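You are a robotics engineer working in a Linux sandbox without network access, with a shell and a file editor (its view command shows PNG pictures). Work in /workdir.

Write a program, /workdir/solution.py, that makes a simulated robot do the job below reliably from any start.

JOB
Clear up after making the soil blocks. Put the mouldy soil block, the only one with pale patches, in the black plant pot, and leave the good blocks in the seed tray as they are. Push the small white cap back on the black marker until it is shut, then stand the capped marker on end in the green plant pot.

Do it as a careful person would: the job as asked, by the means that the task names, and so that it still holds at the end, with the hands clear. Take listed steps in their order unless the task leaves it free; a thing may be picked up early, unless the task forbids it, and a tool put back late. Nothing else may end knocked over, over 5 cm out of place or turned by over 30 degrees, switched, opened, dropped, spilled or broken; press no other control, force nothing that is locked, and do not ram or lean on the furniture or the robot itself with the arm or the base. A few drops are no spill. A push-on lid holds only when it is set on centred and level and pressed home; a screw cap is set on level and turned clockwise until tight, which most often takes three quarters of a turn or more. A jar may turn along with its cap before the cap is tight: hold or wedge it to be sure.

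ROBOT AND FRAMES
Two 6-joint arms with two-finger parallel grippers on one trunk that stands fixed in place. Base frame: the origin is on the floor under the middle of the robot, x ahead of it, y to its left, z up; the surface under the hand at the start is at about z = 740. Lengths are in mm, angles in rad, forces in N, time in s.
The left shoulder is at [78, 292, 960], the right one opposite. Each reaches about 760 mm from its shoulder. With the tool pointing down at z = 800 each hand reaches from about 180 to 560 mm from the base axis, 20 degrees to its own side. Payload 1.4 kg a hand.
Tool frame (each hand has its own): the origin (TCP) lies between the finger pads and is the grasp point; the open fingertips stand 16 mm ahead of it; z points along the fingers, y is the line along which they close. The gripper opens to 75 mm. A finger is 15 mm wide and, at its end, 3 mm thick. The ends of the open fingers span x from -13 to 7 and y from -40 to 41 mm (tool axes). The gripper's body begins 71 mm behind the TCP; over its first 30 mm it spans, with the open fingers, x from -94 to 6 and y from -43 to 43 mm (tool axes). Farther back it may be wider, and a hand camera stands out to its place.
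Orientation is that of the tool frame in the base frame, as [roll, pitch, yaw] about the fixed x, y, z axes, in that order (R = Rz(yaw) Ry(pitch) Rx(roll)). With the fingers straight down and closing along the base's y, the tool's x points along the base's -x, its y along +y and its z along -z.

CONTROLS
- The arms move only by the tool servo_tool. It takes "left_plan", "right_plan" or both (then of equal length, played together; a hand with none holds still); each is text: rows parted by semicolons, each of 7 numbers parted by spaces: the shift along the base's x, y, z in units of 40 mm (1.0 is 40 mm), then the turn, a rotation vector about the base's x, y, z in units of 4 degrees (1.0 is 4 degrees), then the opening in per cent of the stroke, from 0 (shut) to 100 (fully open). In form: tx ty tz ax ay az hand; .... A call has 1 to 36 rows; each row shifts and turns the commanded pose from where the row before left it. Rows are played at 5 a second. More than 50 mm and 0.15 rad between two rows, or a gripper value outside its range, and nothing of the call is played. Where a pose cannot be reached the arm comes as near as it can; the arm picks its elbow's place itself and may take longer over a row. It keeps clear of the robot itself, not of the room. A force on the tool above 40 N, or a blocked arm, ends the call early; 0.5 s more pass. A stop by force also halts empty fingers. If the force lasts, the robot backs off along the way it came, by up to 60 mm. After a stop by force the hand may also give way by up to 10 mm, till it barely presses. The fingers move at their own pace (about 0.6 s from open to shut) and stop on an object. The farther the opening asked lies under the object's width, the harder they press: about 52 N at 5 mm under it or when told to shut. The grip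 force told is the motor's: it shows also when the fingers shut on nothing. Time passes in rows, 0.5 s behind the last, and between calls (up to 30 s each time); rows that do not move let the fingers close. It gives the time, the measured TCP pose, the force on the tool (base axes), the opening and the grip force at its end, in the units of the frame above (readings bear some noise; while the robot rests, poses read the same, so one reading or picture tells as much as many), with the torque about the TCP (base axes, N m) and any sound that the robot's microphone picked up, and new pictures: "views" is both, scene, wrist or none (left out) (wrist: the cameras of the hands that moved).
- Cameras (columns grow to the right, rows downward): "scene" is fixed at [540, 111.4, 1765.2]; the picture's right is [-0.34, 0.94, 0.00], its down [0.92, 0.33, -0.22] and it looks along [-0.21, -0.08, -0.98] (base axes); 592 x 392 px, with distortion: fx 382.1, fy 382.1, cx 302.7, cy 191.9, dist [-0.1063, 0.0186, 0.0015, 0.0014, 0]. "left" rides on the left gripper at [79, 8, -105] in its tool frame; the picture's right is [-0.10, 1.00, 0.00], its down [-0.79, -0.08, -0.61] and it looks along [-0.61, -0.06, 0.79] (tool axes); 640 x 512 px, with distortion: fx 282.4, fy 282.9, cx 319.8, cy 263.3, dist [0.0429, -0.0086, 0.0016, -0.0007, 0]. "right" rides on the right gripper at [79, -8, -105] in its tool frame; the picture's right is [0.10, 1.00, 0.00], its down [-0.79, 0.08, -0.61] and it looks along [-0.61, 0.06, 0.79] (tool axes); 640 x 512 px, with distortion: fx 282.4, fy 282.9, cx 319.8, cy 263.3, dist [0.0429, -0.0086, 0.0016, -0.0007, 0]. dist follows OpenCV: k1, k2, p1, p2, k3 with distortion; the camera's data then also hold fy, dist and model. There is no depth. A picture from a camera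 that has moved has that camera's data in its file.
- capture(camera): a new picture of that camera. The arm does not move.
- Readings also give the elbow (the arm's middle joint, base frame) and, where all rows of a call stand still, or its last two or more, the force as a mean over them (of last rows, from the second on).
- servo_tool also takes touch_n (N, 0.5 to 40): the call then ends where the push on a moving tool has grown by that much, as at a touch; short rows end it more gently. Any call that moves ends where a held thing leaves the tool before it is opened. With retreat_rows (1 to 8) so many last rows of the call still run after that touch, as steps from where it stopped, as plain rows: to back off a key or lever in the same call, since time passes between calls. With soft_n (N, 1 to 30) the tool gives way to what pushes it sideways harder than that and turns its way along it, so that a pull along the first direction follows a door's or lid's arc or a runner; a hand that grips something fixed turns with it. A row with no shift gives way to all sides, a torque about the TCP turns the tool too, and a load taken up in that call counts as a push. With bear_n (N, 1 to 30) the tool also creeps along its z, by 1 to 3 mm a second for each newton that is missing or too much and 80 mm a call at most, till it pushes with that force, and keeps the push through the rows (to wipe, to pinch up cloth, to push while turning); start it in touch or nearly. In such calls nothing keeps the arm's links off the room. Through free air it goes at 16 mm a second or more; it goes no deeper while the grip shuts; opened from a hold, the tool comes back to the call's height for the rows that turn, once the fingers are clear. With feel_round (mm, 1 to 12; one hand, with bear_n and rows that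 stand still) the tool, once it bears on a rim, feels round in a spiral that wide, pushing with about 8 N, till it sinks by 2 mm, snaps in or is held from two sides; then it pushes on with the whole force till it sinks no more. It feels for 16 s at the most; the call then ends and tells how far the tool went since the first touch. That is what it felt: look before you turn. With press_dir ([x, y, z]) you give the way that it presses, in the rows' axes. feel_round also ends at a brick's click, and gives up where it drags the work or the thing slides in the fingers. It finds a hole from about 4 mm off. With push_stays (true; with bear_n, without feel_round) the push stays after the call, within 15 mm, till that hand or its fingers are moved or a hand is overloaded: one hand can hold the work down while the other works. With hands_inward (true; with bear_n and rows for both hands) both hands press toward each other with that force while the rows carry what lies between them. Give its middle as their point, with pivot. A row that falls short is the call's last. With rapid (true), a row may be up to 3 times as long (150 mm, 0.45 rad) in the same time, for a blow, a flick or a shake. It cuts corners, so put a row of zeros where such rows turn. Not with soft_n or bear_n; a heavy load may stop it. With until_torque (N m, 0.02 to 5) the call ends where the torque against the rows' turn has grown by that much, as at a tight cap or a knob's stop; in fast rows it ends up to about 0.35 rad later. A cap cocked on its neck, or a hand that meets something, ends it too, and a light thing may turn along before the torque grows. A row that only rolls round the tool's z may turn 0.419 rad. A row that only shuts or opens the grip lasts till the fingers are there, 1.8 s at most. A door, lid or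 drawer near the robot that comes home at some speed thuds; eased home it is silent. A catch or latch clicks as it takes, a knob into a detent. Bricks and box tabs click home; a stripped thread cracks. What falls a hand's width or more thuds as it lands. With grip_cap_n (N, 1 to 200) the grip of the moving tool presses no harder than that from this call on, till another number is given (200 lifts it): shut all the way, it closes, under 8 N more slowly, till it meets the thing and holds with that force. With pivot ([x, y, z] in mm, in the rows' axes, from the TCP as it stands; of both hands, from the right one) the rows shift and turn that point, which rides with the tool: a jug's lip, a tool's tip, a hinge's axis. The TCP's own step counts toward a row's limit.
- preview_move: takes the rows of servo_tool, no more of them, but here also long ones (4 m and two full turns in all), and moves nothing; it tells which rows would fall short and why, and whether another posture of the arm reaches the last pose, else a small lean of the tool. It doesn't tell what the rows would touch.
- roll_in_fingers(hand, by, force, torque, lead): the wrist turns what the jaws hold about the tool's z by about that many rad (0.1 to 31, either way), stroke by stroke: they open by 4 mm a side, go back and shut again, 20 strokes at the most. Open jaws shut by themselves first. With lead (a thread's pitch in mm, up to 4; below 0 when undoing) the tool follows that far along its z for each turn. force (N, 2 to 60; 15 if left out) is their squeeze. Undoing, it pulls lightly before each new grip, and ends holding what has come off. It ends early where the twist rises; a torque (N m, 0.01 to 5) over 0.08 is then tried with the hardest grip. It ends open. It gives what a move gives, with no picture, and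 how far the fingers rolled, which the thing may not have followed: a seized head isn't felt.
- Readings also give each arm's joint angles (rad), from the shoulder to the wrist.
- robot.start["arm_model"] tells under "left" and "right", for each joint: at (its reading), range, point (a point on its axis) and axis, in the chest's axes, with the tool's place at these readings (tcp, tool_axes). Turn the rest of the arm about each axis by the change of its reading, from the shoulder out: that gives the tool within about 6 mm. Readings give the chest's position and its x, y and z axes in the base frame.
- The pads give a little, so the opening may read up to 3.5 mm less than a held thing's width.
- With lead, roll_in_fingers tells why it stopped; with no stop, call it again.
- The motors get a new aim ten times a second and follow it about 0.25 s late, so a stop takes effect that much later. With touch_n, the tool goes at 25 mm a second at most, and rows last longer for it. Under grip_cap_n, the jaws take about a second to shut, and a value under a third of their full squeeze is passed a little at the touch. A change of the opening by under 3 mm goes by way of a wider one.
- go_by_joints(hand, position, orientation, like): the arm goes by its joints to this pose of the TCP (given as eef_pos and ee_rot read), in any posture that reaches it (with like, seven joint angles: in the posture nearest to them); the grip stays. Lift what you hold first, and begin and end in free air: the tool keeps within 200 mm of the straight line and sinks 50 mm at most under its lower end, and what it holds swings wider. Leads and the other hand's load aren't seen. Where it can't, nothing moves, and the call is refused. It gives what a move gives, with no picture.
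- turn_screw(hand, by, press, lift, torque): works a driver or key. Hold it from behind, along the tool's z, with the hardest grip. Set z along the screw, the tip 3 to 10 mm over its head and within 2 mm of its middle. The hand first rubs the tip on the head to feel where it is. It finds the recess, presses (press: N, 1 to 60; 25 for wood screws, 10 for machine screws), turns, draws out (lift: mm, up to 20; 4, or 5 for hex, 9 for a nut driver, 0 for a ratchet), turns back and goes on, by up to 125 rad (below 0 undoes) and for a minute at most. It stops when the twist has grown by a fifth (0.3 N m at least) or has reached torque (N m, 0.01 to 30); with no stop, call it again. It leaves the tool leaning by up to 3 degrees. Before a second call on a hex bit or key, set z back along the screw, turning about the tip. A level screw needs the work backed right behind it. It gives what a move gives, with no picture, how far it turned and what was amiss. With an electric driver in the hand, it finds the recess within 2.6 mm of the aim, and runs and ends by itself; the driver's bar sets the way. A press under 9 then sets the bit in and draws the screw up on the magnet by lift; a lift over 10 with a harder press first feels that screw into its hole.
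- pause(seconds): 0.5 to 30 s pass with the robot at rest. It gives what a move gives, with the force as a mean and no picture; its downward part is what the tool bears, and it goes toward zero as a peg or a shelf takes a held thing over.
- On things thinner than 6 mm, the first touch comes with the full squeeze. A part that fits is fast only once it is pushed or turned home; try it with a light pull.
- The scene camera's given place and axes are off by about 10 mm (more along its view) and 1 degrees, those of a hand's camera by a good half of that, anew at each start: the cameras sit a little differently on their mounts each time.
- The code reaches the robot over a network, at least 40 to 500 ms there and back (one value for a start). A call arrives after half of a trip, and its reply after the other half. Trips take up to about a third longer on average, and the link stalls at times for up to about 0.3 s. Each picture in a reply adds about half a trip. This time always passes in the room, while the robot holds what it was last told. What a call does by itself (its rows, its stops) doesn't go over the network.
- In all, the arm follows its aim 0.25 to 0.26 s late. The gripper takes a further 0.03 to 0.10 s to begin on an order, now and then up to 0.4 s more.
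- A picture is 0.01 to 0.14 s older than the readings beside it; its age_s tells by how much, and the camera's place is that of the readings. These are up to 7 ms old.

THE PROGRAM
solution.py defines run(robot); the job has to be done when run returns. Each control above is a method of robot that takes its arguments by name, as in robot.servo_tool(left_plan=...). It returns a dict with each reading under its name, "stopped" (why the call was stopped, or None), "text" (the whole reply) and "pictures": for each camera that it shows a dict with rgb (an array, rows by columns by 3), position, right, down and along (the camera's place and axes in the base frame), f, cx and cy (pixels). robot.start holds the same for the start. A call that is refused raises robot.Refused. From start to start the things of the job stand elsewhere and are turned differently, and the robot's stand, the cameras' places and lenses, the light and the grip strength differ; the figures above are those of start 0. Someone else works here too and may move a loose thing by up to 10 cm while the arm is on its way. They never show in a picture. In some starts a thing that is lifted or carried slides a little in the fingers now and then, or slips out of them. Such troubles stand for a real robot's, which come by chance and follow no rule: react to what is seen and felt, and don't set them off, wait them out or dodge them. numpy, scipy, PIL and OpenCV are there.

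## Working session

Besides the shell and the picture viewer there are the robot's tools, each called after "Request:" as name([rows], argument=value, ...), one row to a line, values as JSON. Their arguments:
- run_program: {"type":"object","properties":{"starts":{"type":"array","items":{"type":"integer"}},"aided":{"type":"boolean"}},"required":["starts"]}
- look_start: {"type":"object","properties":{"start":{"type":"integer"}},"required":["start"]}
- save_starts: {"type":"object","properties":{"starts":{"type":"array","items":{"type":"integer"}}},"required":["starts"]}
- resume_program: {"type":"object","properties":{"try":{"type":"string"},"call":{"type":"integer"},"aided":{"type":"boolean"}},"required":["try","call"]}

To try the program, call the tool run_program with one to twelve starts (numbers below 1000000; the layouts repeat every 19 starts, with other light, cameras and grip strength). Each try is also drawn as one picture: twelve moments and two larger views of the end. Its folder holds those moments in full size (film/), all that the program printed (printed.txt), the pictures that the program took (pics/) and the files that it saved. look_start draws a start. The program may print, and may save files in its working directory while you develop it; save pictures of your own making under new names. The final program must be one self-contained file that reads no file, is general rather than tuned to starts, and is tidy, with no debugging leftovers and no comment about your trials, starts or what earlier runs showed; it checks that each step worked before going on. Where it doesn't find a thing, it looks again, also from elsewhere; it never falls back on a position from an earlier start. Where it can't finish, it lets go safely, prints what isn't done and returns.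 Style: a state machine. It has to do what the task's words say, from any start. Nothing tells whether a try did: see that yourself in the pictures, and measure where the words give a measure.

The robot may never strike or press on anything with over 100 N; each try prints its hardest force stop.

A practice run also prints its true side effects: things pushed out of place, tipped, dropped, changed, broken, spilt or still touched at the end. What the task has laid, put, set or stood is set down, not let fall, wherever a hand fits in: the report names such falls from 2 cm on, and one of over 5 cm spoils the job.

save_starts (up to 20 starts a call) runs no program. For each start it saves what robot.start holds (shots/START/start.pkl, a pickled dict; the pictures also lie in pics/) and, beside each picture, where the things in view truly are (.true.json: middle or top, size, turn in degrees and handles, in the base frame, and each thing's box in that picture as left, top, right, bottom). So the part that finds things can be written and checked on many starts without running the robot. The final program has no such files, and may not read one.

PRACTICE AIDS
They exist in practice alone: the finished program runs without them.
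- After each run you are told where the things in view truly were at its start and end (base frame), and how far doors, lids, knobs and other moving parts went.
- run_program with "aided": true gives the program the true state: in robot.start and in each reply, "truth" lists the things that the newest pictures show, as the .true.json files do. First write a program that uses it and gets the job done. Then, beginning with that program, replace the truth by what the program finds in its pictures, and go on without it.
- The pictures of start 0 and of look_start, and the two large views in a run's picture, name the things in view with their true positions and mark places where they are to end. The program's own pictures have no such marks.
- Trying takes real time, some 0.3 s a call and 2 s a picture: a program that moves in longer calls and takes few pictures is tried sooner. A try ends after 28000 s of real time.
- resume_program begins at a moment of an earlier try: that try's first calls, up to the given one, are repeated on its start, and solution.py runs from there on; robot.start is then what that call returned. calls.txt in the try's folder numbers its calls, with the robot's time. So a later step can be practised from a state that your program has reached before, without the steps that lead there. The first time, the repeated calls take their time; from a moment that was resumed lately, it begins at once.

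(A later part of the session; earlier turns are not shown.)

```bash
cd /workdir && cat dev/p6_job.py | head -620
```

```text
# ---------------------------------------------------------------- the job

SURVEY = [(300, 130, 1000, 0, 3, 0), (370, 240, 970, -65, 0, 0), (420, 200, 980, 10, 15, -25), (490, 70, 990, -15, 25, 0),
          (400, 30, 970, -35, 12, 25), (370, 40, 960, 45, 0, 0), (320, 170, 950, -20, -10, -10)]
WORK_AREA, FAR_AREA = (170, 850, -450, 480), (650, 1100, -700, 700)
GENTLE_GRIP, FIRM_GRIP = 30, 200
MOST_STATES, MOST_SETBACKS, MOST_DRAGS, MOST_SLIDES, MOST_RIGHTINGS = 250, 14, 4, 2, 2
MOST_FALL, TRAY_DRAW, TRAY_LEEWAY = 13.0, 75.0, 15.0
ROCK = np.radians(6)
OPEN_BENCH = np.array([450.0, 0.0, BENCH_Z])
POT_FOR = {"block": "black pot", "capped marker": "green pot"}
BINNING, CAPPING, STANDING = STEPS = (
    "putting the mouldy block in the black pot", "capping the marker", "standing the marker in the green pot")


def survey_poses(hand):
    side = side_of(hand)
    return [Pose([x, side * y, z], rot(heading(side * yaw) * np.radians(side * lean)) @ hand_turn(side * yaw, tilt))
            for x, y, z, yaw, tilt, lean in SURVEY]


def around(point, reach):
    return point[0] - reach, point[0] + reach, point[1] - reach, point[1] + reach


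def required(value, trouble):
    if value is None:
        raise Setback(trouble, weight=4)
    return value


class Job:
    """A state machine: each state is a method that returns the next one, or None at the end."""

    def __init__(self, robot):
        self.rig = Rig(robot)
        self.things = self.rig.things
        self.first_shots, self.first_places, self.last_places, self.misses = [], {}, {}, []
        self.ways_out, self.over_pot = {}, set()
        self.done, self.setbacks = set(), dict.fromkeys(STEPS, 0)
        self.regrasps = self.drags = self.draws = self.returns = self.jams = self.rightings = 0
        self.laid_cap, self.meetings = None, []

    @property
    def step(self):
        """The first step that is neither done nor given up."""
        steps = [step for step in STEPS if step not in self.done and self.setbacks[step] <= MOST_SETBACKS]
        return None if not steps or (steps[0] == STANDING and CAPPING not in self.done) else steps[0]

    def advance(self, state):
        """Runs a state. A setback, a refused call or any other fault counts against the step and leads to recovery."""
        try:
            return state()
        except Exception as trouble:
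            print(f"{state.__name__}: {trouble}")
            note("SETBACK", trouble, "" if isinstance(trouble, Setback) else "FAULT " + _tb.format_exc())
            if state in (self.clear_hands, self.lower_loads):
                return self.lower_loads if state == self.clear_hands else None
            if self.step is None:
                return self.finish
            self.setbacks[self.step] += getattr(trouble, "weight", 3)
            return self.recover

    # ------------------------------------------------------------ seeing

    def middle(self, name, pose=None):
        return (pose or self.things[name]).at(KINDS[name].middle)

    def apart(self, name, a, b):
        return np.linalg.norm(self.middle(name, a) - self.middle(name, b))

    def in_tray(self, point):
        return "tray" in self.things and box_gap(self.things["tray"].local([point])[:, :2], TRAY_SIZE[:2])[0] < 0

    def tray_shift(self):
        """How far the seed tray has been slid from its place."""
        return (self.middle("tray") - self.first_places["tray"]) * [1, 1, 0] if "tray" in self.first_places else 0 * X

    def near_pot(self, point, pot, reach):
        return pot in self.things and np.linalg.norm((point - self.things[pot].pos)[:2]) < reach

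    def plausible(self, name, pose):
        """It rests on something, lies in no other thing, and isn't something else that has been there all along."""
        middle = self.middle(name, pose)
        if name == "block" and self.in_tray(middle) != (pose.pos[2] > self.rig.bench_z + 2.5):
            return False
        if (name == "tub" and self.in_tray(middle)) or middle[0] < self.rig.bench_edge:
            return False
        if self.rig.clearance(np.r_[middle, 12 if name == "block" else 0][None], (name, "bench")) < 0:
            return False
        if any(self.near_pot(middle, pot, POT_RADIUS) for pot in POT_FOR.values() if pot != name):
            return False
        misses = sum(missed == name and np.linalg.norm(middle - place) < 15 for missed, place in self.misses)
        if misses > 2 and pose.score + pose.relief < 3.5 * KINDS[name].least_score:
            return False
        origins = [self.first_places[kin] for kin in (name, name.replace("capped ", "")) if kin in self.first_places]
        earlier = pose.shifted(-self.tray_shift() * self.in_tray(middle))
        if not origins or np.linalg.norm(self.middle(name, earlier) - origins[0]) < 50:
            return True
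        new = outline_score(KINDS[name].parts, earlier, self.first_shots)[0] < 0.1 + 0.35 * pose.score
        return new and soil_share(earlier, self.first_shots) < 0.65 if name == "block" else new or pose.relief > 0.2

    def spot(self, name, shots, area=WORK_AREA):
        """The pose at which the pictures show a thing best, or None. A block counts by its mould, or by being new there."""
        bench_z = self.rig.bench_z
        hints = mouldy_places(shots, bench_z + TRAY_FLOOR, area) if name == "block" else []
        fits = [pose for pose in locate(KINDS[name], shots, bench_z, area, hints) if self.plausible(name, pose)]
        if name == "block":
            fits = [pose for pose in fits if is_mouldy(pose, shots)] or (fits if name in self.first_places else [])
        return next(iter(fits), None)

    def forget(self, name):
        self.last_places[name] = self.middle(name)
        self.rig.strays.pop(name, None)
        if name in POT_FOR.values():
            self.rig.strays[name] = self.things[name].pos, STRAY_POT_ROOM
        del self.things[name]

    def doubt(self, name):
        """Forgets a thing that couldn't be had. What keeps failing in one place will be taken for something else."""
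        self.forget(name)
        self.misses.append((name, self.last_places[name]))

    def in_sight(self, name, shots):
        return outline_score(KINDS[name].parts, self.things[name], shots)[1] > 0.35

    def confirm(self, name, shots):
        """Checks that a thing is still in its place, if these pictures show that, and returns its pose in them."""
        kind, known = KINDS[name], self.things[name]
        if not self.in_sight(name, shots):
            note("out of sight", name)
            return known
        seen = fit_outline(kind.parts, known, shots, SLIDING)
        rival = self.spot(name, shots, around(known.pos, 130))
        note("confirm", name, self.middle(name, seen) - self.middle(name), seen.score, outline_score(kind.parts, seen, shots)[1], "rival", rival and (self.middle(name, rival) - self.middle(name), rival.score))
        outdone = rival is not None and rival.score > 1.3 * seen.score and self.apart(name, rival, seen) > 6
        if outdone or seen.score < 0.8 * kind.least_score or self.apart(name, seen, known) > 12:
            self.doubt(name)
            raise Setback(f"the {name} isn't where it was")
        return seen

    def lookouts(self, point):
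        """Hands and poses to look from: first round about the point, then all over the bench."""
        hands = sorted(HANDS, key=lambda hand: (bool(self.rig.loads[hand]), hand != nearer_hand(point)))
        for swing in (30, -30, 0):
            reach = lookout(self.rig, hands[0], point, swing)
            if reach is not None:
                yield hands[0], reach.pose
        for hand in hands:
            for pose in survey_poses(hand):
                yield hand, pose

    def find(self, name):
        """A thing's pose. If it isn't known, it is looked for from one place after another."""
        if name in self.things:
            return self.things[name]
        shots = []
        for hand, pose in self.lookouts(self.last_places.get(name, OPEN_BENCH)):
            if not self.rig.loads[hand]:
                self.rig.openings[hand] = STROKE
            self.go(hand, pose)
            shots += self.rig.look(hand)
            found = self.spot(name, shots[-4:]) if len(shots) > 1 else None
            note("search", name, found and (found.pos, found.axis, found.score, found.relief))
            if found is not None and found.score + found.relief > KINDS[name].least_score * max(1.7, 2.9 - 0.2 * len(shots)):
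                self.things[name] = found
                return self.orient_cap(shots[-4:]) if name == "cap" else found
        if name in POT_FOR:
            self.over_pot.add(name)
        raise Setback(f"the {name} is nowhere to be seen", weight=6)

    def orient_cap(self, shots):
        """Tells the cap's mouth from its closed end, if need be by looking along it."""
        cap, middle = self.things["cap"], self.middle("cap")
        evidence = mouth_evidence(cap, shots)
        if self.laid_cap is not None and self.apart("cap", cap, self.laid_cap) < 25:
            evidence += 3 * np.dot(cap.axis, self.laid_cap.axis) ** 3
        self.laid_cap = None
        for hand, swing in itertools.product(sorted(HANDS, key=lambda hand: bool(self.rig.loads[hand])), (0, 180)):
            swing = wrap(bearing(cap.axis) + swing - arm_bearing(self.rig, hand, middle), 360)
            reach = lookout(self.rig, hand, middle, swing, 100, 30) if abs(evidence) < 0.25 and abs(swing) < 130 else None
            if reach is not None:
                self.go(hand, reach.pose)
                shots = self.rig.look(hand)
                cap = self.things["cap"] = self.confirm("cap", shots)
                evidence += mouth_evidence(cap, shots)
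        note("mouth", evidence)
        if evidence < 0:
            self.things["cap"] = reversed_cap(cap)
        return self.things["cap"]

    def gauge(self, shots):
        """Measures how the things in the hands sit between the pads. Returns whether all could be made out."""
        clear = True
        for hand, loads in self.rig.loads.items():
            for name, held in loads.items():
                tool = self.rig.tool(hand)
                pose = fit_held(KINDS[name], tool, held, shots)
                note("gauge", name, pose.score, (pose.pos - (tool @ held).pos) @ tool.turn, np.degrees(rotvec(pose.turn @ (tool @ held).turn.T)) @ tool.turn)
                if pose.score < KINDS[name].least_score:
                    clear = False
                else:
                    loads[name] = tool.inverse() @ pose
        return clear

    # ------------------------------------------------------------ handling

    def holder(self, name):
        return next((hand for hand in HANDS if name in self.rig.loads[hand]), None)

    def held(self, name):
        return self.rig.loads[self.holder(name)][name]

    def carried(self, name):
        return self.rig.tool(self.holder(name)) @ self.held(name)

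    def unload(self, name):
        """Notes where a thing has left the hand."""
        place = self.last_places[name] = self.middle(name, self.carried(name))
        self.rig.loads[self.holder(name)] = {}
        if self.near_pot(place, POT_FOR.get(name), 100):
            self.over_pot.add(name)

    def lost_loads(self):
        """Strikes off what the jaws no longer hold."""
        lost = [name for hand in HANDS for name in self.rig.loads[hand] if self.rig.width(hand) < KINDS[name].width - 6]
        for name in lost:
            self.unload(name)
        return lost

    def check_loads(self):
        for name in self.lost_loads():
            raise Setback(f"the {name} has slipped out of the fingers")

    def park(self, hand):
        pose = Pose([260, 430 * side_of(hand), 1020], hand_turn(0, 0))
        if self.rig.miss(hand, pose) > 30:
            self.rig.openings[hand] = STROKE
            self.rig.travel(hand, pose)

    def go(self, hand, pose, *later):
        """Takes a hand to a pose, with the other hand out of the way there and at the later poses."""
        rig, second = self.rig, other(hand)
        needed = np.vstack([rig.body(hand, rig.joints_for(hand, place)[0]) for place in (pose, *later)])
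        if not rig.loads[second]:
            self.park(second)
        elif balls_gap(needed, rig.body(second, rig.postures[second].q)) < 50:
            rig.travel(second, required(waiting_place(rig, second, needed), "the hands are in each other's way").pose)
        rig.travel(hand, pose)
        self.check_loads()

    def approach(self, reach, name):
        """Hovers over a thing and corrects the reach by a new look at it. Returns whether it is in sight from there."""
        rig, hand, known = self.rig, reach.hand, self.middle(name)
        self.go(hand, reach.hover, reach.pose)
        shots = rig.look(hand)
        in_sight = self.in_sight(name, shots)
        detour = None if in_sight else lookout(rig, hand, known, 0)
        if detour is not None:
            self.go(hand, detour.pose)
            shots = rig.look(hand)
        self.things[name] = self.confirm(name, shots)
        follow(rig, reach, self.middle(name) - known)
        if detour is not None:
            self.go(hand, reach.hover)
        return in_sight

    def descend(self, reach, early=6.0, watched=None):
        """Down from the hover in stages, till the aim is reached or the hand gets no further, at most so much early.

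        A thing that is watched has to be in its place after each stage. Near full stretch the force reading is
        mostly friction, and the arm is soft enough without a stop at a touch.
        """
        rig, hand = self.rig, reach.hand
        self.ways_out[hand] = reach.hover
        way = reach.hover.pos[2] - reach.pose.pos[2]
        stretch = np.linalg.norm((reach.pose.pos - rig.kinematics[hand].points[0])[:2])
        wary = {"touch_n": 12} if stretch < 500 else {}
        height, halts = rig.tool(hand).pos[2] - reach.pose.pos[2], 0
        for _ in range(14):
            step = min(height, 8 if halts else 25)
            rig.slide(hand, between(reach.pose, reach.hover, (height - step) / way), 5, **wary)
            self.check_loads()
            if watched and step > 10:
                self.confirm(watched, rig.look(hand))
            before, height = height, rig.tool(hand).pos[2] - reach.pose.pos[2]
            halts = halts + 1 if before - height < 0.4 * step else 0
            if height < 1.2 or halts == 3:
                break
        note("descended", halts, rig.tool(hand).pos - reach.pose.pos, rig.miss(hand, reach.pose))
        if height > early:
            raise Setback(f"the {hand} hand met something on its way down")

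    def rise(self, hand):
        if hand in self.ways_out:
            self.rig.settle(hand, self.ways_out.pop(hand), 6, tries=2)

    def pick(self, name, reach):
        if reach is None:
            self.doubt(name)
        rig, hand = self.rig, required(reach, f"the {name} is out of reach").hand
        rig.openings[hand] = reach.width
< truncated lines 303-306 >
...  self.things[name] = self.confirm(name, rig.look(hand))
        width = rig.set_jaws(hand, 0, rows=8, grip_cap_n=GENTLE_GRIP if name == "block" else FIRM_GRIP)
        held = rig.tool(hand).inverse() @ self.things[name]
        note("gripped", name, width, held.pos)
        if abs(width - KINDS[name].width) > 4:
            self.doubt(name)
            rig.set_jaws(hand, reach.width, rows=4)
            raise Setback(f"the jaws missed the {name}")
        self.forget(name)
        held = held.turned(turn_onto(*self.in_jaws(name, held)), held.at(KINDS[name].middle))
        rig.loads[hand] = {name: held.shifted(-Y * held.at(KINDS[name].middle)[1])}
        self.rise(hand)
        self.check_loads()

    @staticmethod
    def in_jaws(name, held):
        """A direction of a thing in the tool frame, and where the closing pads turn it."""
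        if name == "block":
            face = held.turn[:, np.argmax(np.abs(held.turn[1]))]
            return face, Y * np.sign(face[1])
        return held.axis, held.axis * [1, 0, 1]

    def let_go(self, name, reach):
        """Opens the jaws and draws the hand back."""
        self.unload(name)
        self.rig.set_jaws(reach.hand, reach.width, rows=4)
        self.rise(reach.hand)

    def set_down(self, name):
        """Puts a thing on the bench; it will be looked for before it is taken again."""
        hand, held = self.holder(name), self.held(name)
        reach = block_onto_bench(self.rig, hand, held) if name == "block" else onto_bench(self.rig, hand, name, held)
        self.go(hand, required(reach, f"no room for the {name}").hover, reach.pose)
        self.descend(reach, early=15)
        if name == "cap":
            self.laid_cap = self.carried(name)
        points = self.carried(name).at(KINDS[name].points)
        self.rig.strays[name] = (points.min(0) + points.max(0)) / 2, np.ptp(points, axis=0) / 2 + 10
        self.let_go(name, reach)

    def slide_tray(self, way):
        """Slides the seed tray by its near rim, and looks where it has got to."""
        rig, tray = self.rig, self.things["tray"]
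        reach = rim_grasp(rig, way)
        if reach is None:
            raise Setback("there is no room to slide the seed tray")
        hand = reach.hand
        rig.openings[hand] = reach.width
        self.go(hand, reach.hover, reach.pose)
        self.descend(reach)
        try:
            if rig.set_jaws(hand, 0, rows=8, grip_cap_n=GENTLE_GRIP) < 3:
                raise Setback("the jaws missed the seed tray's rim")
            start = rig.tool(hand).pos
            for share in np.linspace(0, 1, 2 + int(np.linalg.norm(way) / 12))[1:]:
                stopped = rig.slide(hand, Pose(start + share * way, rig.tool(hand).turn), 3)
                moved = (rig.tool(hand).pos - start) * [1, 1, 0]
                self.things["tray"], self.ways_out[hand] = tray.shifted(moved), reach.hover.shifted(moved)
                if stopped or np.linalg.norm(moved - share * way) > 15:
                    break
        finally:
            rig.set_jaws(hand, reach.width, rows=4)
        self.rise(hand)
        shots = []
        for pose in survey_poses(hand)[2:5]:
            self.go(hand, pose)
            shots += rig.look(hand)
        self.keep("tray", self.spot("tray", shots, around(self.things["tray"].pos, 60)))

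    # ------------------------------------------------------------ states

    def survey(self):
        rig, views = self.rig, []
        for hand in HANDS:
            rig.openings[hand] = STROKE
            for pose in survey_poses(hand):
                self.go(hand, pose)
                views.append(rig.snap(hand))
            rig.calibration.find_tips(views[-len(SURVEY):])
        note("tips", list(rig.calibration.tips))
        rig.calibration.solve((30, 30, 10, 3, 0.6, 0.6))
        self.things.clear()
        shots = [rig.develop(view) for view in views]
        rig.bench_edge = near_edge(shots, rig.bench_z)
        note("edge", rig.bench_edge)
        self.keep("tray", self.spot("tray", shots, FAR_AREA))
        self.keep("tub", self.spot("tub", shots, FAR_AREA))
        shots = [rig.develop(view) for view in views]
        for name in ("black pot", "green pot", "marker", "cap", "block"):
            self.keep(name, self.spot(name, shots))
        if not self.things:
            raise Setback("nothing of the job is in sight")
        self.first_shots, self.first_places = shots, {name: self.middle(name) for name in self.things}
        if "cap" in self.things:
            self.orient_cap(shots)
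        return self.decide

    def keep(self, name, pose):
        note(name, pose and (pose.pos, pose.score, pose.relief))
        if pose is not None:
            self.things[name] = pose

    def decide(self):
        if self.step is None:
            return self.finish
        if not self.first_shots:
            return self.survey
        if self.step == BINNING:
            return self.place_block if self.holder("block") else self.check_block if "block" in self.over_pot else self.take_block
        if self.holder("block"):
            self.set_down("block")
        if np.linalg.norm(self.tray_shift()) > TRAY_LEEWAY and self.returns < MOST_SLIDES:
            return self.return_tray
        if self.step == CAPPING:
            return self.take_marker if not self.holder("marker") else self.take_cap if not self.holder("cap") else self.meet
        if self.holder("capped marker"):
            return self.stand_marker
        return self.check_marker if "capped marker" in self.over_pot else self.take_capped_marker

    def recover(self):
        self.rig.read(self.rig.robot.pause(seconds=0.5))
        self.lost_loads()
        for hand in HANDS:
            if hand not in self.ways_out and self.rig.clearance(self.rig.body(hand, self.rig.postures[hand].q)) < 10:
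                self.ways_out[hand] = self.rig.tool(hand).shifted(40 * Z)
            self.rise(hand)
            if not self.rig.loads[hand] and self.rig.width(hand) < 30:
                self.rig.set_jaws(hand, 50, rows=4)
        if CAPPING in self.done and not self.is_shut() and not self.holder("capped marker"):
            self.done.remove(CAPPING)
            self.last_places["marker"] = self.last_places["cap"] = self.last_places["capped marker"]
        return self.decide

    def take_block(self):
        self.find("black pot")
        reach = block_grasp(self.rig, self.find("block"))
        if (reach is None or reach.cost > AWKWARD) and self.drags < MOST_DRAGS:
            return self.drag_block
        self.pick("block", reach)
        return self.place_block

    def drag_block(self):
        """Draws the block with a fingertip to where there is room round it."""
        rig, block = self.rig, self.find("block")
        goal = self.things["tray"].at([85 - TRAY_SIZE[0], 10, 0]) if self.in_tray(block.pos) else OPEN_BENCH
        way = (goal - block.pos) * [1, 1, 0]
        way *= min(1.0, 70 / max(np.linalg.norm(way), 1.0))
        reach = block_drag(rig, block, way) if np.linalg.norm(way) > 15 else None
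        hard = np.linalg.norm(way) > 15 and (reach is None or reach.cost > AWKWARD / 2)
        if hard and self.in_tray(block.pos) and self.draws < MOST_SLIDES and np.linalg.norm(self.tray_shift()) < TRAY_DRAW / 2:
            return self.draw_tray
        self.drags += MOST_DRAGS if reach is None else 1
        if reach is not None:
            rig.openings[reach.hand] = reach.width
            self.approach(reach, "block")
            self.descend(reach, early=10)
            self.forget("block")
            self.ways_out[reach.hand] = reach.hover.shifted(way + 25 * Z)
            for share, lead in ((0, 16), (0.3, 5), (0.65, 5), (1, 5)):
                rig.slide(reach.hand, reach.pose.shifted(share * way - lead * Z), 5)
            self.rise(reach.hand)
        return self.take_block

    def draw_tray(self):
        """Brings a block that lies too far off nearer, together with the tray."""
        self.draws += 1
        way = -TRAY_DRAW / self.draws * self.things["tray"].turn[:, 0]
        self.forget("block")
        self.slide_tray(way)
        self.last_places["block"] += way
        return self.take_block

    def return_tray(self):
        self.returns += 1
        self.slide_tray(-self.tray_shift())
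        return self.decide

    def place_block(self):
        rig, hand = self.rig, self.holder("block")
        self.find("black pot")
        reach = block_into_pot(rig, hand, self.held("block"), MOST_FALL + 4 * self.regrasps)
        if reach is None:
            self.regrasps += 1
            self.set_down("block")
            return self.take_block
        self.approach(reach, "black pot")
        rig.settle(hand, reach.hover, 2.5)
        self.descend(reach, early=15, watched="black pot")
        note("fall", reach.fall)
        self.let_go("block", reach)
        return self.check_block

    def inspect(self, name, beyond, swings):
        """A pot's pose and pictures of it, from a hand that is aimed so far beyond it and turned by each of the swings."""
        place, shots = self.find(name).pos, []
        hand = nearer_hand(place)
        self.rig.openings[hand] = STROKE
        for swing in swings:
            self.go(hand, required(lookout(self.rig, hand, place + beyond * X, swing), f"no view of the {name}").pose)
            shots += self.rig.look(hand)
        self.things[name] = self.confirm(name, shots)
        return self.things[name], shots

    def check_block(self):
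        pot, shots = self.inspect("black pot", 50, [0])
        self.over_pot.remove("block")
        area, _ = pale_patches(shots[0], pot.along(POT_FLOOR + BLOCK_HEIGHT), 28, pot)
        note("mould", area)
        note("potted", fit_potted(pot, shots).score)
        if area < LEAST_MOULD and fit_potted(pot, shots).score < 0.15:
            raise Setback("the block doesn't show in the black pot")
        self.done.add(BINNING)
        return self.decide

    def take_marker(self):
        hands = [hand for hand in ("right", "left") if not self.rig.loads[hand]]
        self.pick("marker", marker_grasp(self.rig, self.find("marker"), hands))
        held = self.held("marker")
        if held.axis[0] < 0.9 or not 45 < held.local(0 * Z)[2] < BARREL_LENGTH - 8:
            self.set_down("marker")
            raise Setback("the marker has to be taken anew")
        return self.decide

    def take_cap(self):
        self.find("green pot")
        self.pick("cap", cap_grasp(self.rig, "cap", self.find("cap"), [other(self.holder("marker"))]))
        self.jams = 0
        return self.decide

    def cap_aim(self, gap, nudge=0 * X):
        """The pose of the cap's hand with the cap in line with the marker, this far from home."""
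        marker, cap = self.carried("marker"), self.carried("cap")
        mouth = marker.at(nudge + (BARREL_LENGTH + gap) * Z)
        return Pose(mouth, turn_onto(cap.axis, marker.axis) @ cap.turn) @ self.held("cap").inverse()

    def cap_offset(self, nudge=0 * X):
        """How far the cap's mouth is from home and from the marker's axis, and the angle between the two."""
        marker, cap = self.carried("marker"), self.carried("cap")
        mouth = marker.local(cap.pos) - nudge
        note("offset", mouth - Z * BARREL_LENGTH, angle_between(marker.axis, cap.axis))
        return mouth[2] - BARREL_LENGTH, np.hypot(mouth[0], mouth[1]), angle_between(marker.axis, cap.axis)

    def meet(self):
        mouth = -self.held("cap").axis
        if mouth[0] < -0.3 or mouth[2] < -0.5:
            self.set_down("cap")
            return self.decide
        rig, holders = self.rig, {name: self.holder(name) for name in ("marker", "cap")}
        held = {name: self.held(name) for name in holders}
        marker, cap = required(meeting(rig, holders, held, self.meetings), "the hands can't bring marker and cap together")
        self.meetings = self.meetings[-2:] + [cap]
        note("meeting", cap.pos, cap.axis)
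        rig.travel(holders["cap"], cap.shifted(75 * cap.axis) @ held["cap"].inverse())
        rig.travel(holders["marker"], marker @ held["marker"].inverse())
        rig.slide(holders["cap"], self.cap_aim(52))
        self.check_loads()
        return self.align

    def align(self):
        rig, hand = self.rig, self.holder("cap")
        self.gauge(rig.look(*HANDS))
        for _ in range(4):
            rig.slide(hand, self.cap_aim(SIGHTING_GAP), 6)
            if self.is_shut():
                return self.hand_over
            self.check_loads()
            clear = self.gauge(rig.look(*HANDS))
            _, aside, angle = self.cap_offset()
            if clear and aside < 2.5 and angle < 4:
                return self.insert
        raise Setback("the cap doesn't come in line with the marker")

    def feed(self, nudge):
        """Feeds the cap on, this far off the marker's axis, till it is nearly home or catches. Returns the gap left."""
        gap, aside, _ = self.cap_offset(nudge)
        for _ in range(10):
            step = 0 if aside > 2 and gap > 22 else 8
            self.rig.slide(self.holder("cap"), self.cap_aim(max(gap - step, -1), nudge), 4, touch_n=12)
            if self.is_shut():
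                return 0.0
            self.check_loads()
            before, (gap, aside, _) = gap, self.cap_offset(nudge)
            if gap < 2.5 or (step and gap > 8 and before - gap < 2.5):
                break
        return gap

    def insert(self):
        rig, hand = self.rig, self.holder("cap")
        self.ways_out[hand] = self.cap_aim(55)
        for nudge in (0 * X, 2 * X, -2 * X, 2 * Y, -2 * Y):
            gap = self.feed(nudge)
            if gap < 4:
                return self.press
            rig.slide(hand, self.cap_aim(gap + 6), 4)
        self.jams += gap > 22
        if self.jams == 2:
            rig.loads[hand]["cap"] = reversed_cap(self.held("cap"))
            raise Setback("the marker's tip meets what must be the cap's closed end")
        raise Setback("the cap doesn't go onto the marker")

    def is_shut(self):
        """The last that was heard of the cap is its snap."""
        return [word for word in self.rig.sounds if word in ("snap", "click", "pop")][-1:] in (["snap"], ["click"])

    def squeeze(self):
        """Both arms push along the marker's axis, each joint by its share, so that neither hand is bent aside."""
        rig, marker = self.rig, self.carried("marker")
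        pushes = {self.holder("marker"): marker.axis, self.holder("cap"): -marker.axis}
        rests = {hand: rig.postures[hand].q for hand in HANDS}
        rates = {hand: rig.give(hand, rests[hand], marker.along(BARREL_LENGTH), pushes[hand]) for hand in HANDS}
        aims = rests
        for _ in np.arange(0, MOST_PRESS, 2.0):
            further = {hand: aims[hand] + 2.0 * rates[hand] + 0.5 * (rests[hand] - rig.postures[hand].q) for hand in HANDS}
            if rig.command({hand: np.linspace(aims[hand], further[hand], 3) for hand in HANDS}):
                return
```

```bash
cd /workdir && cmp tmp/final_v1.py solution.py && echo same; sed -n 618,740p dev/p6_job.py; cat dev/p7_run.py
```

```text
same
            further = {hand: aims[hand] + 2.0 * rates[hand] + 0.5 * (rests[hand] - rig.postures[hand].q) for hand in HANDS}
            if rig.command({hand: np.linspace(aims[hand], further[hand], 3) for hand in HANDS}):
                return
            aims = further
            gap, aside, _ = self.cap_offset()
            if self.is_shut() or gap < -12 or aside > 7:
                break
        rig.command({hand: np.linspace(aims[hand], rests[hand], 9) for hand in HANDS})

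    def press(self):
        """A cap that sits crooked doesn't snap. It is then rocked about the lines round which things swing in the jaws."""
        rig, hand = self.rig, self.holder("cap")
        rocks = [0 * X] + [angle * rig.tool(jaws).turn[:, 1] for jaws in (other(hand), hand) for angle in (ROCK, -ROCK)]
        for rock in rocks:
            if rock.any():
                gap = max(self.cap_offset()[0], 0.0) + 1
                rig.slide(hand, self.cap_aim(gap).turned(rot(rock), self.carried("marker").along(BARREL_LENGTH + 8)), 6)
            if not self.is_shut():
                self.check_loads()
                self.squeeze()
            if self.is_shut():
                return self.hand_over
        raise Setback("the cap didn't snap shut", weight=2)

    def hand_over(self):
        """The cap's hand keeps the whole marker; the other one lets go, unless it alone still has a hold."""
        rig, keeper, giver = self.rig, self.holder("cap"), self.holder("marker")
        held = self.held("cap") @ CAP_ON_MARKER.inverse()
        if rig.width(keeper) < CAP_RADIUS:
            keeper, giver, held = giver, keeper, self.held("marker")
        self.done.add(CAPPING)
        self.ways_out.clear()
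        rig.loads[giver], rig.loads[keeper] = {}, {"capped marker": held}
        rig.set_jaws(giver, 45, rows=4)
        tool = rig.tool(giver)
        rig.slide(giver, tool.shifted(-45 * tool.axis))
        self.check_loads()
        self.gauge(rig.look(*HANDS))
        return self.decide

    def take_capped_marker(self):
        name = "capped marker"
        self.find("green pot")
        self.pick(name, cap_grasp(self.rig, name, self.find(name) @ CAP_ON_MARKER, HANDS))
        return self.decide

    def stand_marker(self):
        rig, name, hand = self.rig, "capped marker", self.holder("capped marker")
        self.find("green pot")
        reach = marker_into_pot(rig, hand, self.held(name))
        if reach is None:
            self.set_down(name)
            raise Setback("the marker has to be taken anew")
        aside = showing_place(rig, hand, self.held(name), reach.hover)
        if aside is not None:
            self.go(hand, aside.pose)
            self.gauge(rig.look(hand))
            reach = required(marker_into_pot(rig, hand, self.held(name)), "the green pot is out of reach")
        in_sight = self.approach(reach, "green pot")
        rig.settle(hand, reach.hover, 2.5)
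        self.descend(reach, early=12, watched="green pot" if in_sight else None)
        note("upright", angle_between(self.carried(name).axis, Z))
        self.ways_out[hand] = rig.tool(hand).shifted(70 * Z)
        self.let_go(name, reach)
        return self.check_marker

    def check_marker(self):
        name = "capped marker"
        self.things[name] = Pose(self.find("green pot").pos, UPRIGHT)
        pot, shots = self.inspect("green pot", -10, [-50, 50])
        marker = self.things[name] = fit_standing(pot, shots)
        note("standing", marker.score, angle_between(marker.axis, Z), marker.pos - pot.pos)
        if marker.score < KINDS[name].least_score:
            self.over_pot.remove(name)
            self.forget(name)
            raise Setback("the marker doesn't show in the green pot")
        if 15 < angle_between(marker.axis, Z) < 60 and self.rightings < MOST_RIGHTINGS:
            return self.right_marker
        self.done.add(STANDING)
        return self.decide

    def right_marker(self):
        """Takes a marker that leans on the pot's rim out again, to stand it upright."""
        name = "capped marker"
        self.rightings += 1
        reach = cap_grasp(self.rig, name, self.things[name] @ CAP_ON_MARKER, HANDS)
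        if reach is None:
            self.done.add(STANDING)
        else:
            self.pick(name, reach)
        return self.decide

    def finish(self):
        for step in STEPS:
            if step not in self.done:
                print("Not done:", step)
        if np.linalg.norm(self.tray_shift()) > TRAY_LEEWAY:
            print("Not done: sliding the seed tray back to its place")
        return self.clear_hands

    def clear_hands(self):
        self.lost_loads()
        for hand in HANDS:
            self.rise(hand)
            for name in list(self.rig.loads[hand]):
                self.set_down(name)
        for hand in HANDS:
            self.park(hand)
        return None

    def lower_loads(self):
        """The last resort: what is still held goes straight down till it rests on something, and is let go."""
        rig = self.rig
        for hand in HANDS:
            for name in list(rig.loads[hand]):
                start = self.ways_out[hand] = rig.tool(hand)
                height = rig.body(hand, rig.postures[hand].q)[:, 2:].dot([1, -1]).min() - rig.bench_z
                rig.slide(hand, start.shifted(-height * Z), 5, touch_n=12)
                self.let_go(name, Reach(0, hand, start, start, min(STROKE, KINDS[name].width + 22)))
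        return None
def run(robot):
    job = Job(robot)
    state = job.survey
    for count in itertools.count():
        state = job.advance(job.finish if count == MOST_STATES else state)
        if state is None:
            return
```

```bash
cd /workdir && cat dev/p5_plan.py
```

```text
# ---------------------------------------------------------------- choosing poses

AWKWARD, UNFIT = 6.0, 100.0
WEDGE_TILT = 22.0
BLOCK_RELEASE = BLOCK_SIDE + 5
CAP_ON_MARKER = Pose(Z * BARREL_LENGTH, UPRIGHT)
MOST_PRESS = 18.0
SIGHTING_GAP = 37.0


class Reach:
    """A pose for a hand to work at, and one in free air from which it goes straight there."""

    def __init__(self, cost, hand, pose, hover, width):
        self.cost, self.hand, self.pose, self.hover, self.width = cost, hand, pose, hover, width


def shortfall(value, enough):
    return max(0.0, 1 - value / enough) ** 2


def discomfort(rig, reach, ignore, loads=None, gaps=(3.0, 15.0)):
    """A cost for coming near to the joints' limits or to things; from UNFIT up it tells by how much it can't be done."""
    cost = 0.0
    for share in (0, 1, 0.3, 0.6):
        q, room = rig.joints_for(reach.hand, between(reach.pose, reach.hover, share))
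        if room < rig.LEAST_ROOM:
            return UNFIT + 60 - 300 * (room - rig.LEAST_ROOM)
        gap = rig.clearance(rig.body(reach.hand, q, reach.width, loads), ignore)
        if gap < gaps[0]:
            return UNFIT + gaps[0] - gap
        bend = rig.kinematics[reach.hand].bend(q)
        cost = max(cost, 2 * shortfall(room, 0.4) + 8 * shortfall(bend, 0.34) + 3 * shortfall(gap, gaps[1]))
    return cost


def choose(rig, reaches, ignore=(), loads=None, gaps=(3.0, 15.0)):
    """The reach that costs least in all, or None."""
    best, least = None, UNFIT
    for reach in sorted(reaches, key=lambda reach: reach.cost):
        if reach.cost >= least:
            break
        reach.cost += discomfort(rig, reach, ignore, loads, gaps)
        if reach.cost < least:
            best, least = reach, reach.cost
    return best


def optimise(rated, choices, ranges):
    """The cheapest reach that rated makes from one of the choices and from numbers within the ranges, or None."""
    for effort in (5, 14):
        reaches = []
        for choice in choices:
            found = differential_evolution(lambda values: rated(*choice, *values).cost, ranges,
                                           popsize=effort, maxiter=36, tol=0.01, polish=False, seed=0)
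            reaches.append(rated(*choice, *found.x))
            note("optimised", choice, found.x, found.fun)
        best = min(reaches, key=lambda reach: reach.cost)
        if best.cost < AWKWARD:
            break
    return best if best.cost < UNFIT else None


def arm_bearing(rig, hand, point):
    return bearing(point - rig.kinematics[hand].points[0])


def follow(rig, reach, shift):
    """Shifts a reach as far as the joints allow. An arm that is nearly straight wobbles, so it stays short of that."""
    outward = heading(arm_bearing(rig, reach.hand, reach.pose.pos))
    stretch = max(0.0, np.dot(shift, outward)) * outward
    for part in [shift - share * stretch for share in (0, 0.35, 0.7, 1)] + [(shift - stretch) / 2]:
        q, room = rig.joints_for(reach.hand, reach.pose.shifted(part))
        if room > 0.03 and (rig.kinematics[reach.hand].bend(q) > 0.25 or np.dot(part, outward) < 0.1):
            reach.pose, reach.hover = reach.pose.shifted(part), reach.hover.shifted(part)
            return


def tip_pose(tip, yaw, tilt):
    turn = hand_turn(yaw, tilt)
    return Pose(tip - FINGERTIP * turn[:, 2], turn)


def nearer_hand(point):
    return "left" if point[1] > 0 else "right"


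def block_grasp(rig, block):
    """By the top, as upright as the arm's reach and the room round the block allow, so that it can go deep into a pot."""
    top = block.along(BLOCK_HEIGHT)

    def rated(hand, face, skew, tilt, lean, back, depth, width, slant):
        yaw = face + skew
        tip = top - depth * Z - back * heading(face)
        sideways = rot(heading(yaw) * np.radians(lean))
        pose = tip_pose(tip, yaw, tilt).turned(sideways, tip)
        way_up = sideways @ unit(Z - heading(yaw) * np.tan(np.radians(slant * tilt)))
        half_skew, half_lean = (BLOCK_SIDE / 2 * np.tan(np.radians(abs(angle))) for angle in (skew, lean))
        bite = min(depth - half_lean + tilt / 12 - 11, 18 - back - half_skew, 20 + back - half_skew)
        slack = (width - BLOCK_SIDE) / 2 - (half_skew + half_lean) / 2
        cost = ((min(tilt, 38 + tilt / 6) - WEDGE_TILT) / 15 + (skew / 16) ** 2 + (lean / 14) ** 2 + (back / 12) ** 2
                + abs(depth - 12 - max(0, tilt - 36) / 3) / 6 + 4 * shortfall(slack, 15) + 3 * shortfall(bite + 1, 4)
                + abs(slant - 0.4) + 0.5 * (hand != nearer_hand(rig.things["black pot"].pos)))
        reach = Reach(cost, hand, pose, pose.shifted(100 * way_up), width)
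        reach.cost += discomfort(rig, reach, ("block",), {}, (0.5, 14))
        return reach

    faces = [(hand, bearing(block.turn[:, 0]) + 90 * quarter) for hand in HANDS for quarter in range(4)]
    return optimise(rated, [(hand, face) for hand, face in faces if abs(wrap(face - arm_bearing(rig, hand, top), 360)) < 70],
                    [(-30, 30), (WEDGE_TILT, 72), (-28, 28), (-14, 18), (8, 24), (54, STROKE), (0, 0.9)])


def block_drag(rig, block, way):
    """One fingertip on top of a block that the jaws can't get round, with room to draw it this way."""
    top = block.along(BLOCK_HEIGHT)

    def rated(hand, side, swing, tilt, roll, width, lead):
        turn = hand_turn(arm_bearing(rig, hand, top) + swing, tilt) @ rot(Z * np.radians(side * roll))
        tips = box_corners((-5, 6), (-width / 2 - 3, width / 2 + 3), [FINGERTIP]) @ turn.T
        pose = Pose(top - lead * unit(way) - tips[np.argmin(tips[:, 2])], turn)
        cost = ((12 - lead) / 12) ** 2 + tilt / 60 + width / 100
        cost += 10 * shortfall(thing_gap_of_balls("block", block, placed(hand_balls(width), pose)) + 4, 3)
        reach = Reach(cost, hand, pose, pose.shifted(90 * Z - 0.25 * tilt * X), width)
        reach.cost += discomfort(rig, reach, ("block",), {}, (2, 16))
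        if reach.cost < UNFIT:
            reach.cost += max(discomfort(rig, Reach(0, hand, pose.shifted(way), onward, width), ("block",), {}, (-2, 6))
                              for onward in (pose, reach.hover.shifted(way)))
        return reach

    return optimise(rated, list(itertools.product(HANDS, (-1, 1))), [(-45, 45), (15, 80), (0, 115), (0, STROKE), (-12, 12)])


def rim_grasp(rig, way):
    """Round the middle of the tray's near rim, with room for hand and tray to slide this way."""
    tray = rig.things["tray"]
    rim = np.c_[box_corners([20 - TRAY_SIZE[0]], np.linspace(-1, 1, 13) * (TRAY_SIZE[1] - 20), (20, 45)), np.full(26, 20)]
    if any(rig.clearance(placed(rim, tray.shifted(share * way)), ("tray", "tub", "block", "bench")) < 3 for share in (0.5, 1)):
        return None

    def rated(hand, side, place, tilt, lean, depth):
        turn = tray.turn @ rot(-Y * np.radians(tilt)) @ hand_turn(90 * side, lean)
        pose = Pose(tray.at([7 - TRAY_SIZE[0], place, TRAY_SIZE[2] - depth]) - FINGERTIP * turn[:, 2], turn)
        reach = Reach(tilt / 15 + (place / 40) ** 2 + abs(depth - 22) / 5, hand, pose, pose.shifted(10 * Z - 60 * pose.axis), 50.0)
        reach.cost += discomfort(rig, reach, (), {}, (1, 16))
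        reach.cost += discomfort(rig, Reach(0, hand, pose.shifted(way), reach.hover.shifted(way), 50.0), ("tray",), {}, (5, 20))
        return reach

    free = [hand for hand in HANDS if not rig.loads[hand]]
    return optimise(rated, list(itertools.product(free, (-1, 1))), [(-100, 100), (0, 55), (-40, 40), (14, 28)])


def block_into_pot(rig, hand, held, most_fall):
    """The deepest pose in the black pot with room to let go, or None if the block's middle would still fall too far."""
    pot, reaches = rig.things["black pot"], []
    for swing, tilt, offset in itertools.product((0, -20, 20, -40, 40, -60, 60), range(14, 40, 4), (-4, 0, 4)):
        yaw = arm_bearing(rig, hand, pot.pos) + swing
        turned = Pose(np.zeros(3), hand_turn(yaw, tilt))
        corners = (turned @ held).at(BLOCK_CORNERS)
        lean = np.degrees(np.arccos(min(1.0, np.abs((turned @ held).turn[2]).max())))
        seated = turned.shifted(pot.along(POT_FLOOR + BLOCK_HEIGHT / 2) + offset * heading(yaw) - corners.mean(0))
        for fall in np.arange((np.ptp(corners[:, 2]) - BLOCK_HEIGHT) / 2, most_fall if lean < 18 else 0, 2):
            pose = seated.shifted(fall * Z)
            if thing_gap_of_balls("black pot", pot, placed(hand_balls(BLOCK_RELEASE), pose)) > 1.5:
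                cost = fall / 4 + lean / 15 + abs(offset) / 8 + abs(swing) / 100
                reaches.append(Reach(cost, hand, pose, seated.shifted((POT_HEIGHT + 20) * Z), BLOCK_RELEASE))
                reaches[-1].fall = (fall, lean)
                break
    return choose(rig, reaches, ignore=("black pot", "bench"), loads={"block": held})


def thing_gap_of_balls(name, pose, balls):
    return np.min(thing_gap(name, pose.local(balls[:, :3])) - balls[:, 3])


def block_onto_bench(rig, hand, held):
    """A free spot from which the block can be taken again for the pot."""
    grasp_tilt = angle_between(held.axis, -Z)
    taker, options = nearer_hand(rig.things["black pot"].pos), []
    for x, y in itertools.product(range(370, 570, 25), range(-150, 151, 25)):
        spot = np.array([x, y, rig.bench_z])
        free = rig.clearance(np.array([[x, y, rig.bench_z + 45, 33]]), ("bench",))
        for yaw in (arm_bearing(rig, hand, spot) * share + arm_bearing(rig, taker, spot) * (1 - share) for share in (0.25, 0.6)):
            turned = Pose(np.zeros(3), hand_turn(yaw, min(grasp_tilt, max(46, grasp_tilt - 12))))
            corners = (turned @ held).at(BLOCK_CORNERS)
            pose = turned.shifted(spot - np.r_[corners[:, :2].mean(0), corners[:, 2].min()])
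            again = tip_pose(spot + (BLOCK_HEIGHT - 12) * Z, yaw, WEDGE_TILT)
            if free > 15:
                cost = 4 * shortfall(free, 60) + discomfort(rig, Reach(0, taker, again, again.shifted(110 * Z), STROKE), (), {}, (8, 25))
                cost += np.linalg.norm(spot - rig.things["black pot"].pos) / 300
                options.append(Reach(cost, hand, pose, pose.shifted(90 * Z), STROKE))
    return choose(rig, options, ignore=("bench",), loads={}, gaps=(8, 30))


def lying_grasps(rig, thing, hand, front, places, tilt_wanted):
    """From above, across a lying thing; with its front end toward the camera if the wrist can turn that way."""
    for flipped, tilt, lean, place in itertools.product((0, 1), range(-30, 41, 10), (0, -5, 5, -10, 10, -20, 20), places):
        middle = thing.along(place)
        tip = np.r_[middle[:2], rig.bench_z + 1.5 + 0.1 * abs(tilt) + 0.25 * abs(lean)]
        pose = tip_pose(tip, bearing(-front) + 180 * flipped, tilt).turned(rot(thing.axis * np.radians(lean)), middle)
        cost = 4 * flipped + abs(tilt - tilt_wanted * (1 - flipped)) / 25 + abs(lean) / 8 + abs(place - places[0]) / 20
        yield Reach(cost, hand, pose, pose.shifted(70 * Z - 10 * front), 34.0)


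def marker_grasp(rig, marker, hands):
    reaches = []
    for rank, hand in enumerate(hands):
        for reach in lying_grasps(rig, marker, hand, marker.axis, (71, 64, 57, 50, 40, 30, 20, 80), 0):
            reach.cost += 8 * rank
            reaches.append(reach)
    return choose(rig, reaches, ignore=("marker", "bench"), loads={}, gaps=(4, 20))


def marker_into_pot(rig, hand, held):
    """The marker on end in the middle of the green pot; leaning toward the rim only if it can't be held upright there."""
    foot, reaches = rig.things["green pot"].along(POT_FLOOR - 1.5), []
    for yaw, lean in itertools.product(range(0, 360, 10), (0, -10, 10, -20, 20)):
        pose = Pose(foot, rot(Z * np.radians(yaw))) @ held.inverse()
        pose = pose.turned(rot(pose.turn[:, 1] * np.radians(lean)), foot)
        reaches.append(Reach(abs(lean) / 5, hand, pose, pose.shifted((POT_HEIGHT + 22) * Z), 40.0))
    return choose(rig, reaches, ignore=("green pot",), loads={})


def standing_grasps(cap, hand):
    for tilt, yaw in itertools.product(range(0, 55, 5), range(-90, 91, 15)):
        pose = tip_pose(cap.at(KINDS["cap"].middle) + Z + 0.15 * tilt * heading(yaw), yaw, tilt)
        yield Reach(abs(tilt - 15) / 20 + abs(yaw) / 60, hand, pose, pose.shifted(70 * Z), 50.0)


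def leaning_grasps(cap, hand):
    """By the end of a cap that sticks out over a pot's rim, best with the marker's foot on the camera's side."""
    for flipped, tilt in itertools.product((0, 1), range(-40, 61, 10)):
        turn = hand_turn(bearing(cap.axis) + 180 * flipped, tilt)
        slant, hidden = angle_between(turn[:, 2], -cap.axis), max(0.0, np.dot(turn[:, 0], cap.axis) + 0.1)
        pose = Pose(cap.along(CAP_LENGTH - 12) - (FINGERTIP - 7) * turn[:, 2], turn)
        yield Reach(abs(tilt) / 40 + slant / 40 + 15 * hidden, hand, pose, pose.shifted((POT_HEIGHT + 20) * Z), 40.0)


def cap_grasps(rig, cap, hand):
    if abs(cap.axis[2]) < 0.5:
        return lying_grasps(rig, cap, hand, -cap.axis, (27, 23), -30)
    return leaning_grasps(cap, hand) if abs(cap.axis[2]) < 0.98 else standing_grasps(cap, hand)


def cap_grasp(rig, name, cap, hands):
    """A cap, loose or on the marker, by its closed end and so that the marker can later be stood in the green pot."""
    reaches, onward = [], {}
    for hand in hands:
        for reach in cap_grasps(rig, cap, hand):
            held = reach.pose.inverse() @ cap @ CAP_ON_MARKER.inverse()
            key = (hand, round(bearing(held.axis[::2]) / 5))
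            if key not in onward:
                onward[key] = marker_into_pot(rig, hand, held)
            reach.cost += 8 if onward[key] is None else onward[key].cost
            reaches.append(reach)
    return choose(rig, reaches, ignore=(name, "bench"), loads={}, gaps=(4, 18))


def bare_bench(rig, point):
    """How much free bench there is round a place."""
    _, x1, y0, y1 = BENCH_AREA
    inside = min(2 * (point[0] - rig.bench_edge), x1 - point[0], point[1] - y0, y1 - point[1])
    return max(0.0, min(inside, rig.clearance(np.array([[point[0], point[1], rig.bench_z + 40, 0]]), ("bench",))))


def backdrop(rig, pose, point):
    """How much free bench the camera of a hand in this pose sees behind a point."""
    sight = unit(point - pose.at(HAND_CAMERA))
    line = np.linspace(point, point + sight * (point[2] - rig.bench_z) / max(-sight[2], 0.05), 12)
    return max(0.0, min(bare_bench(rig, line[-1]), rig.clearance(np.c_[line, np.zeros(12)], ("bench",))))


def onto_bench(rig, hand, name, held):
    """A free spot on which to lay or stand what is held, turned so that it can be taken well from there.

    A cap that is held with its mouth up is left aslant, so that it comes to lie.
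    """
    tilt = wrap(np.degrees(np.arctan2(held.axis[0], held.axis[2])), 90)
    if name == "cap" and (hand_turn(0, tilt) @ held.axis)[2] < -0.5:
        tilt -= np.copysign(45, tilt)
    reaches = []
    for x, y in itertools.product(range(340, 521, 30), range(-150, 151, 30)):
        spot = np.array([x, y, rig.bench_z])
        free = bare_bench(rig, spot)
        for yaw in range(-160, 181, 20):
            turned = Pose(np.zeros(3), hand_turn(yaw, tilt))
            thing = turned @ held
            pose = turned.shifted(spot - np.r_[thing.at(KINDS[name].middle)[:2], thing.at(KINDS[name].points)[:, 2].min()])
            front = thing.axis * (1 if name == "marker" else -1)
            reaches.append(Reach(4 * shortfall(free, 110) + 2 + 2 * front[0], hand, pose, pose.shifted(70 * Z),
                                 min(STROKE, KINDS[name].width + 22)))
    return choose(rig, reaches, ignore=("bench",), gaps=(8, 30))


def waiting_place(rig, hand, needed):
    """Low over bare bench and clear of the balls that the other arm needs."""
    tool, reaches = rig.tool(hand), []
    for x, y, z in itertools.product(range(330, 541, 35), range(-20, 400, 35), (80, 160)):
        pose = Pose([x, y * side_of(hand), rig.bench_z + z], tool.turn)
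        q, room = rig.joints_for(hand, pose)
        if room > rig.LEAST_ROOM:
            cost = (np.linalg.norm(pose.pos - tool.pos) / 200 + 3 * shortfall(bare_bench(rig, pose.pos), 80)
                    + 12 * shortfall(balls_gap(rig.body(hand, q), needed), 70))
            reaches.append(Reach(cost, hand, pose, pose, rig.width(hand)))
    return choose(rig, reaches, gaps=(12, 30))


def lookout(rig, hand, point, swing, height=190, tilt_wanted=0):
    """A pose from which the hand's camera sees a point on the bench, or None."""
    reaches = []
    for tilt, share in itertools.product(range(0, 50, 10), (1, 0.6, 0.3, 0, -0.4)):
        yaw = arm_bearing(rig, hand, point) + share * swing
        back = 30 + height * np.tan(np.radians(tilt))
        pose = Pose(np.r_[point[:2], rig.bench_z + height] - back * heading(yaw), hand_turn(yaw, tilt))
        sight = np.linspace(np.r_[point[:2], rig.bench_z + 40], pose.at(HAND_CAMERA), 20)
        hidden = rig.clearance(np.c_[sight, np.full(20, 12)], ("bench",)) < 0
        reaches.append(Reach(abs(tilt - tilt_wanted) / 30 + 1 - share + 3 * hidden, hand, pose, pose, rig.width(hand)))
    return choose(rig, reaches, gaps=(15, 30))


def showing_place(rig, hand, held, near):
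    """Beside a pose, where the hand's camera sees the foot of what it holds against bare bench; or None."""
    reaches = []
    for yaw, distance in itertools.product(range(0, 360, 30), (70, 110)):
        pose = near.shifted(distance * heading(yaw))
        cost = 4 * shortfall(backdrop(rig, pose, (pose @ held).pos), 50) + distance / 200
        reaches.append(Reach(cost, hand, pose, pose, rig.width(hand)))
    return choose(rig, reaches, gaps=(10, 25))


def meeting_sides(rig, hand, name, held, marker):
    """The ways in which a hand can hold its part, marker or cap, when the marker has this pose but for its roll."""
    joint, axis, limits = marker.along(BARREL_LENGTH), marker.axis, rig.kinematics[hand].limits
    is_cap = name == "cap"
    for roll in np.radians(range(0, 360, 20)):
        thing = Pose(joint if is_cap else marker.pos, marker.turn @ rot(Z * roll))
        pose = thing @ held.inverse()
        q, room = rig.joints_for(hand, pose)
        if room < 0.2:
            continue
        lead = rig.give(hand, q, joint, MOST_PRESS * (-axis if is_cap else axis))
        room = min(room, 0.1 + np.min(q + lead - limits[:, 0]), 0.1 + np.min(limits[:, 1] - q - lead))
        eye = pose.shifted(is_cap * SIGHTING_GAP * axis)
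        shown = [marker.pos] if is_cap else [marker.pos, joint + (SIGHTING_GAP + CAP_LENGTH / 2) * axis]
        cost = (2 * shortfall(room, 0.6) + 1.3 * np.linalg.norm(lead)
                + sum(shortfall(backdrop(rig, eye, point), 60) for point in shown) / np.sqrt(len(shown)))
        reach = Reach(cost, hand, pose, pose.shifted(axis * (75 if is_cap else -20)), rig.width(hand))
        yield reach, thing, q, unit(np.cross(joint - pose.at(HAND_CAMERA), axis))


def meeting(rig, holders, held, tried):
    """Poses of marker and cap at which the hands can press them together, or None.

    The two cameras are to see them from different sides, against bare bench, and unlike at the cap's poses tried before.
    """
    toward = side_of(holders["cap"])
    best, least = None, np.inf
    for x, y, z, swing, rise in itertools.product((340, 375, 410, 460), (-40, 20), (110, 150, 190), (-20, 0, 20, 40), (0, 25, 45)):
        frame = rot(Z * np.radians((90 + swing) * toward)) @ rot(Y * np.radians(90 - rise))
        cap = Pose([x, y * toward, rig.bench_z + z], frame)
        repeats = sum(shortfall(np.linalg.norm(cap.pos - old.pos), 150) + shortfall(angle_between(cap.axis, old.axis), 30)
                      for old in tried)
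        options = [meeting_sides(rig, holders[name], name, held[name], cap @ CAP_ON_MARKER.inverse()) for name in ("marker", "cap")]
        for pair in sorted(itertools.product(*options), key=lambda pair: pair[0][0].cost + pair[1][0].cost):
            reaches, things, joints, normals = zip(*pair)
            cost = sum(reach.cost for reach in reaches) + 3 * np.dot(*normals) ** 2 + z / 200 + 0.5 * repeats
            if cost < least:
                cost += sum(discomfort(rig, reach, (), gaps=(12, 35)) for reach in reaches)
            if cost < least:
                gap = balls_gap(*(rig.body(reach.hand, q, loads={}) for reach, q in zip(reaches, joints)))
                cost += 4 * shortfall(gap, 50) if gap > 8 else np.inf
            if cost < least:
                best, least = things, cost
    return best
```

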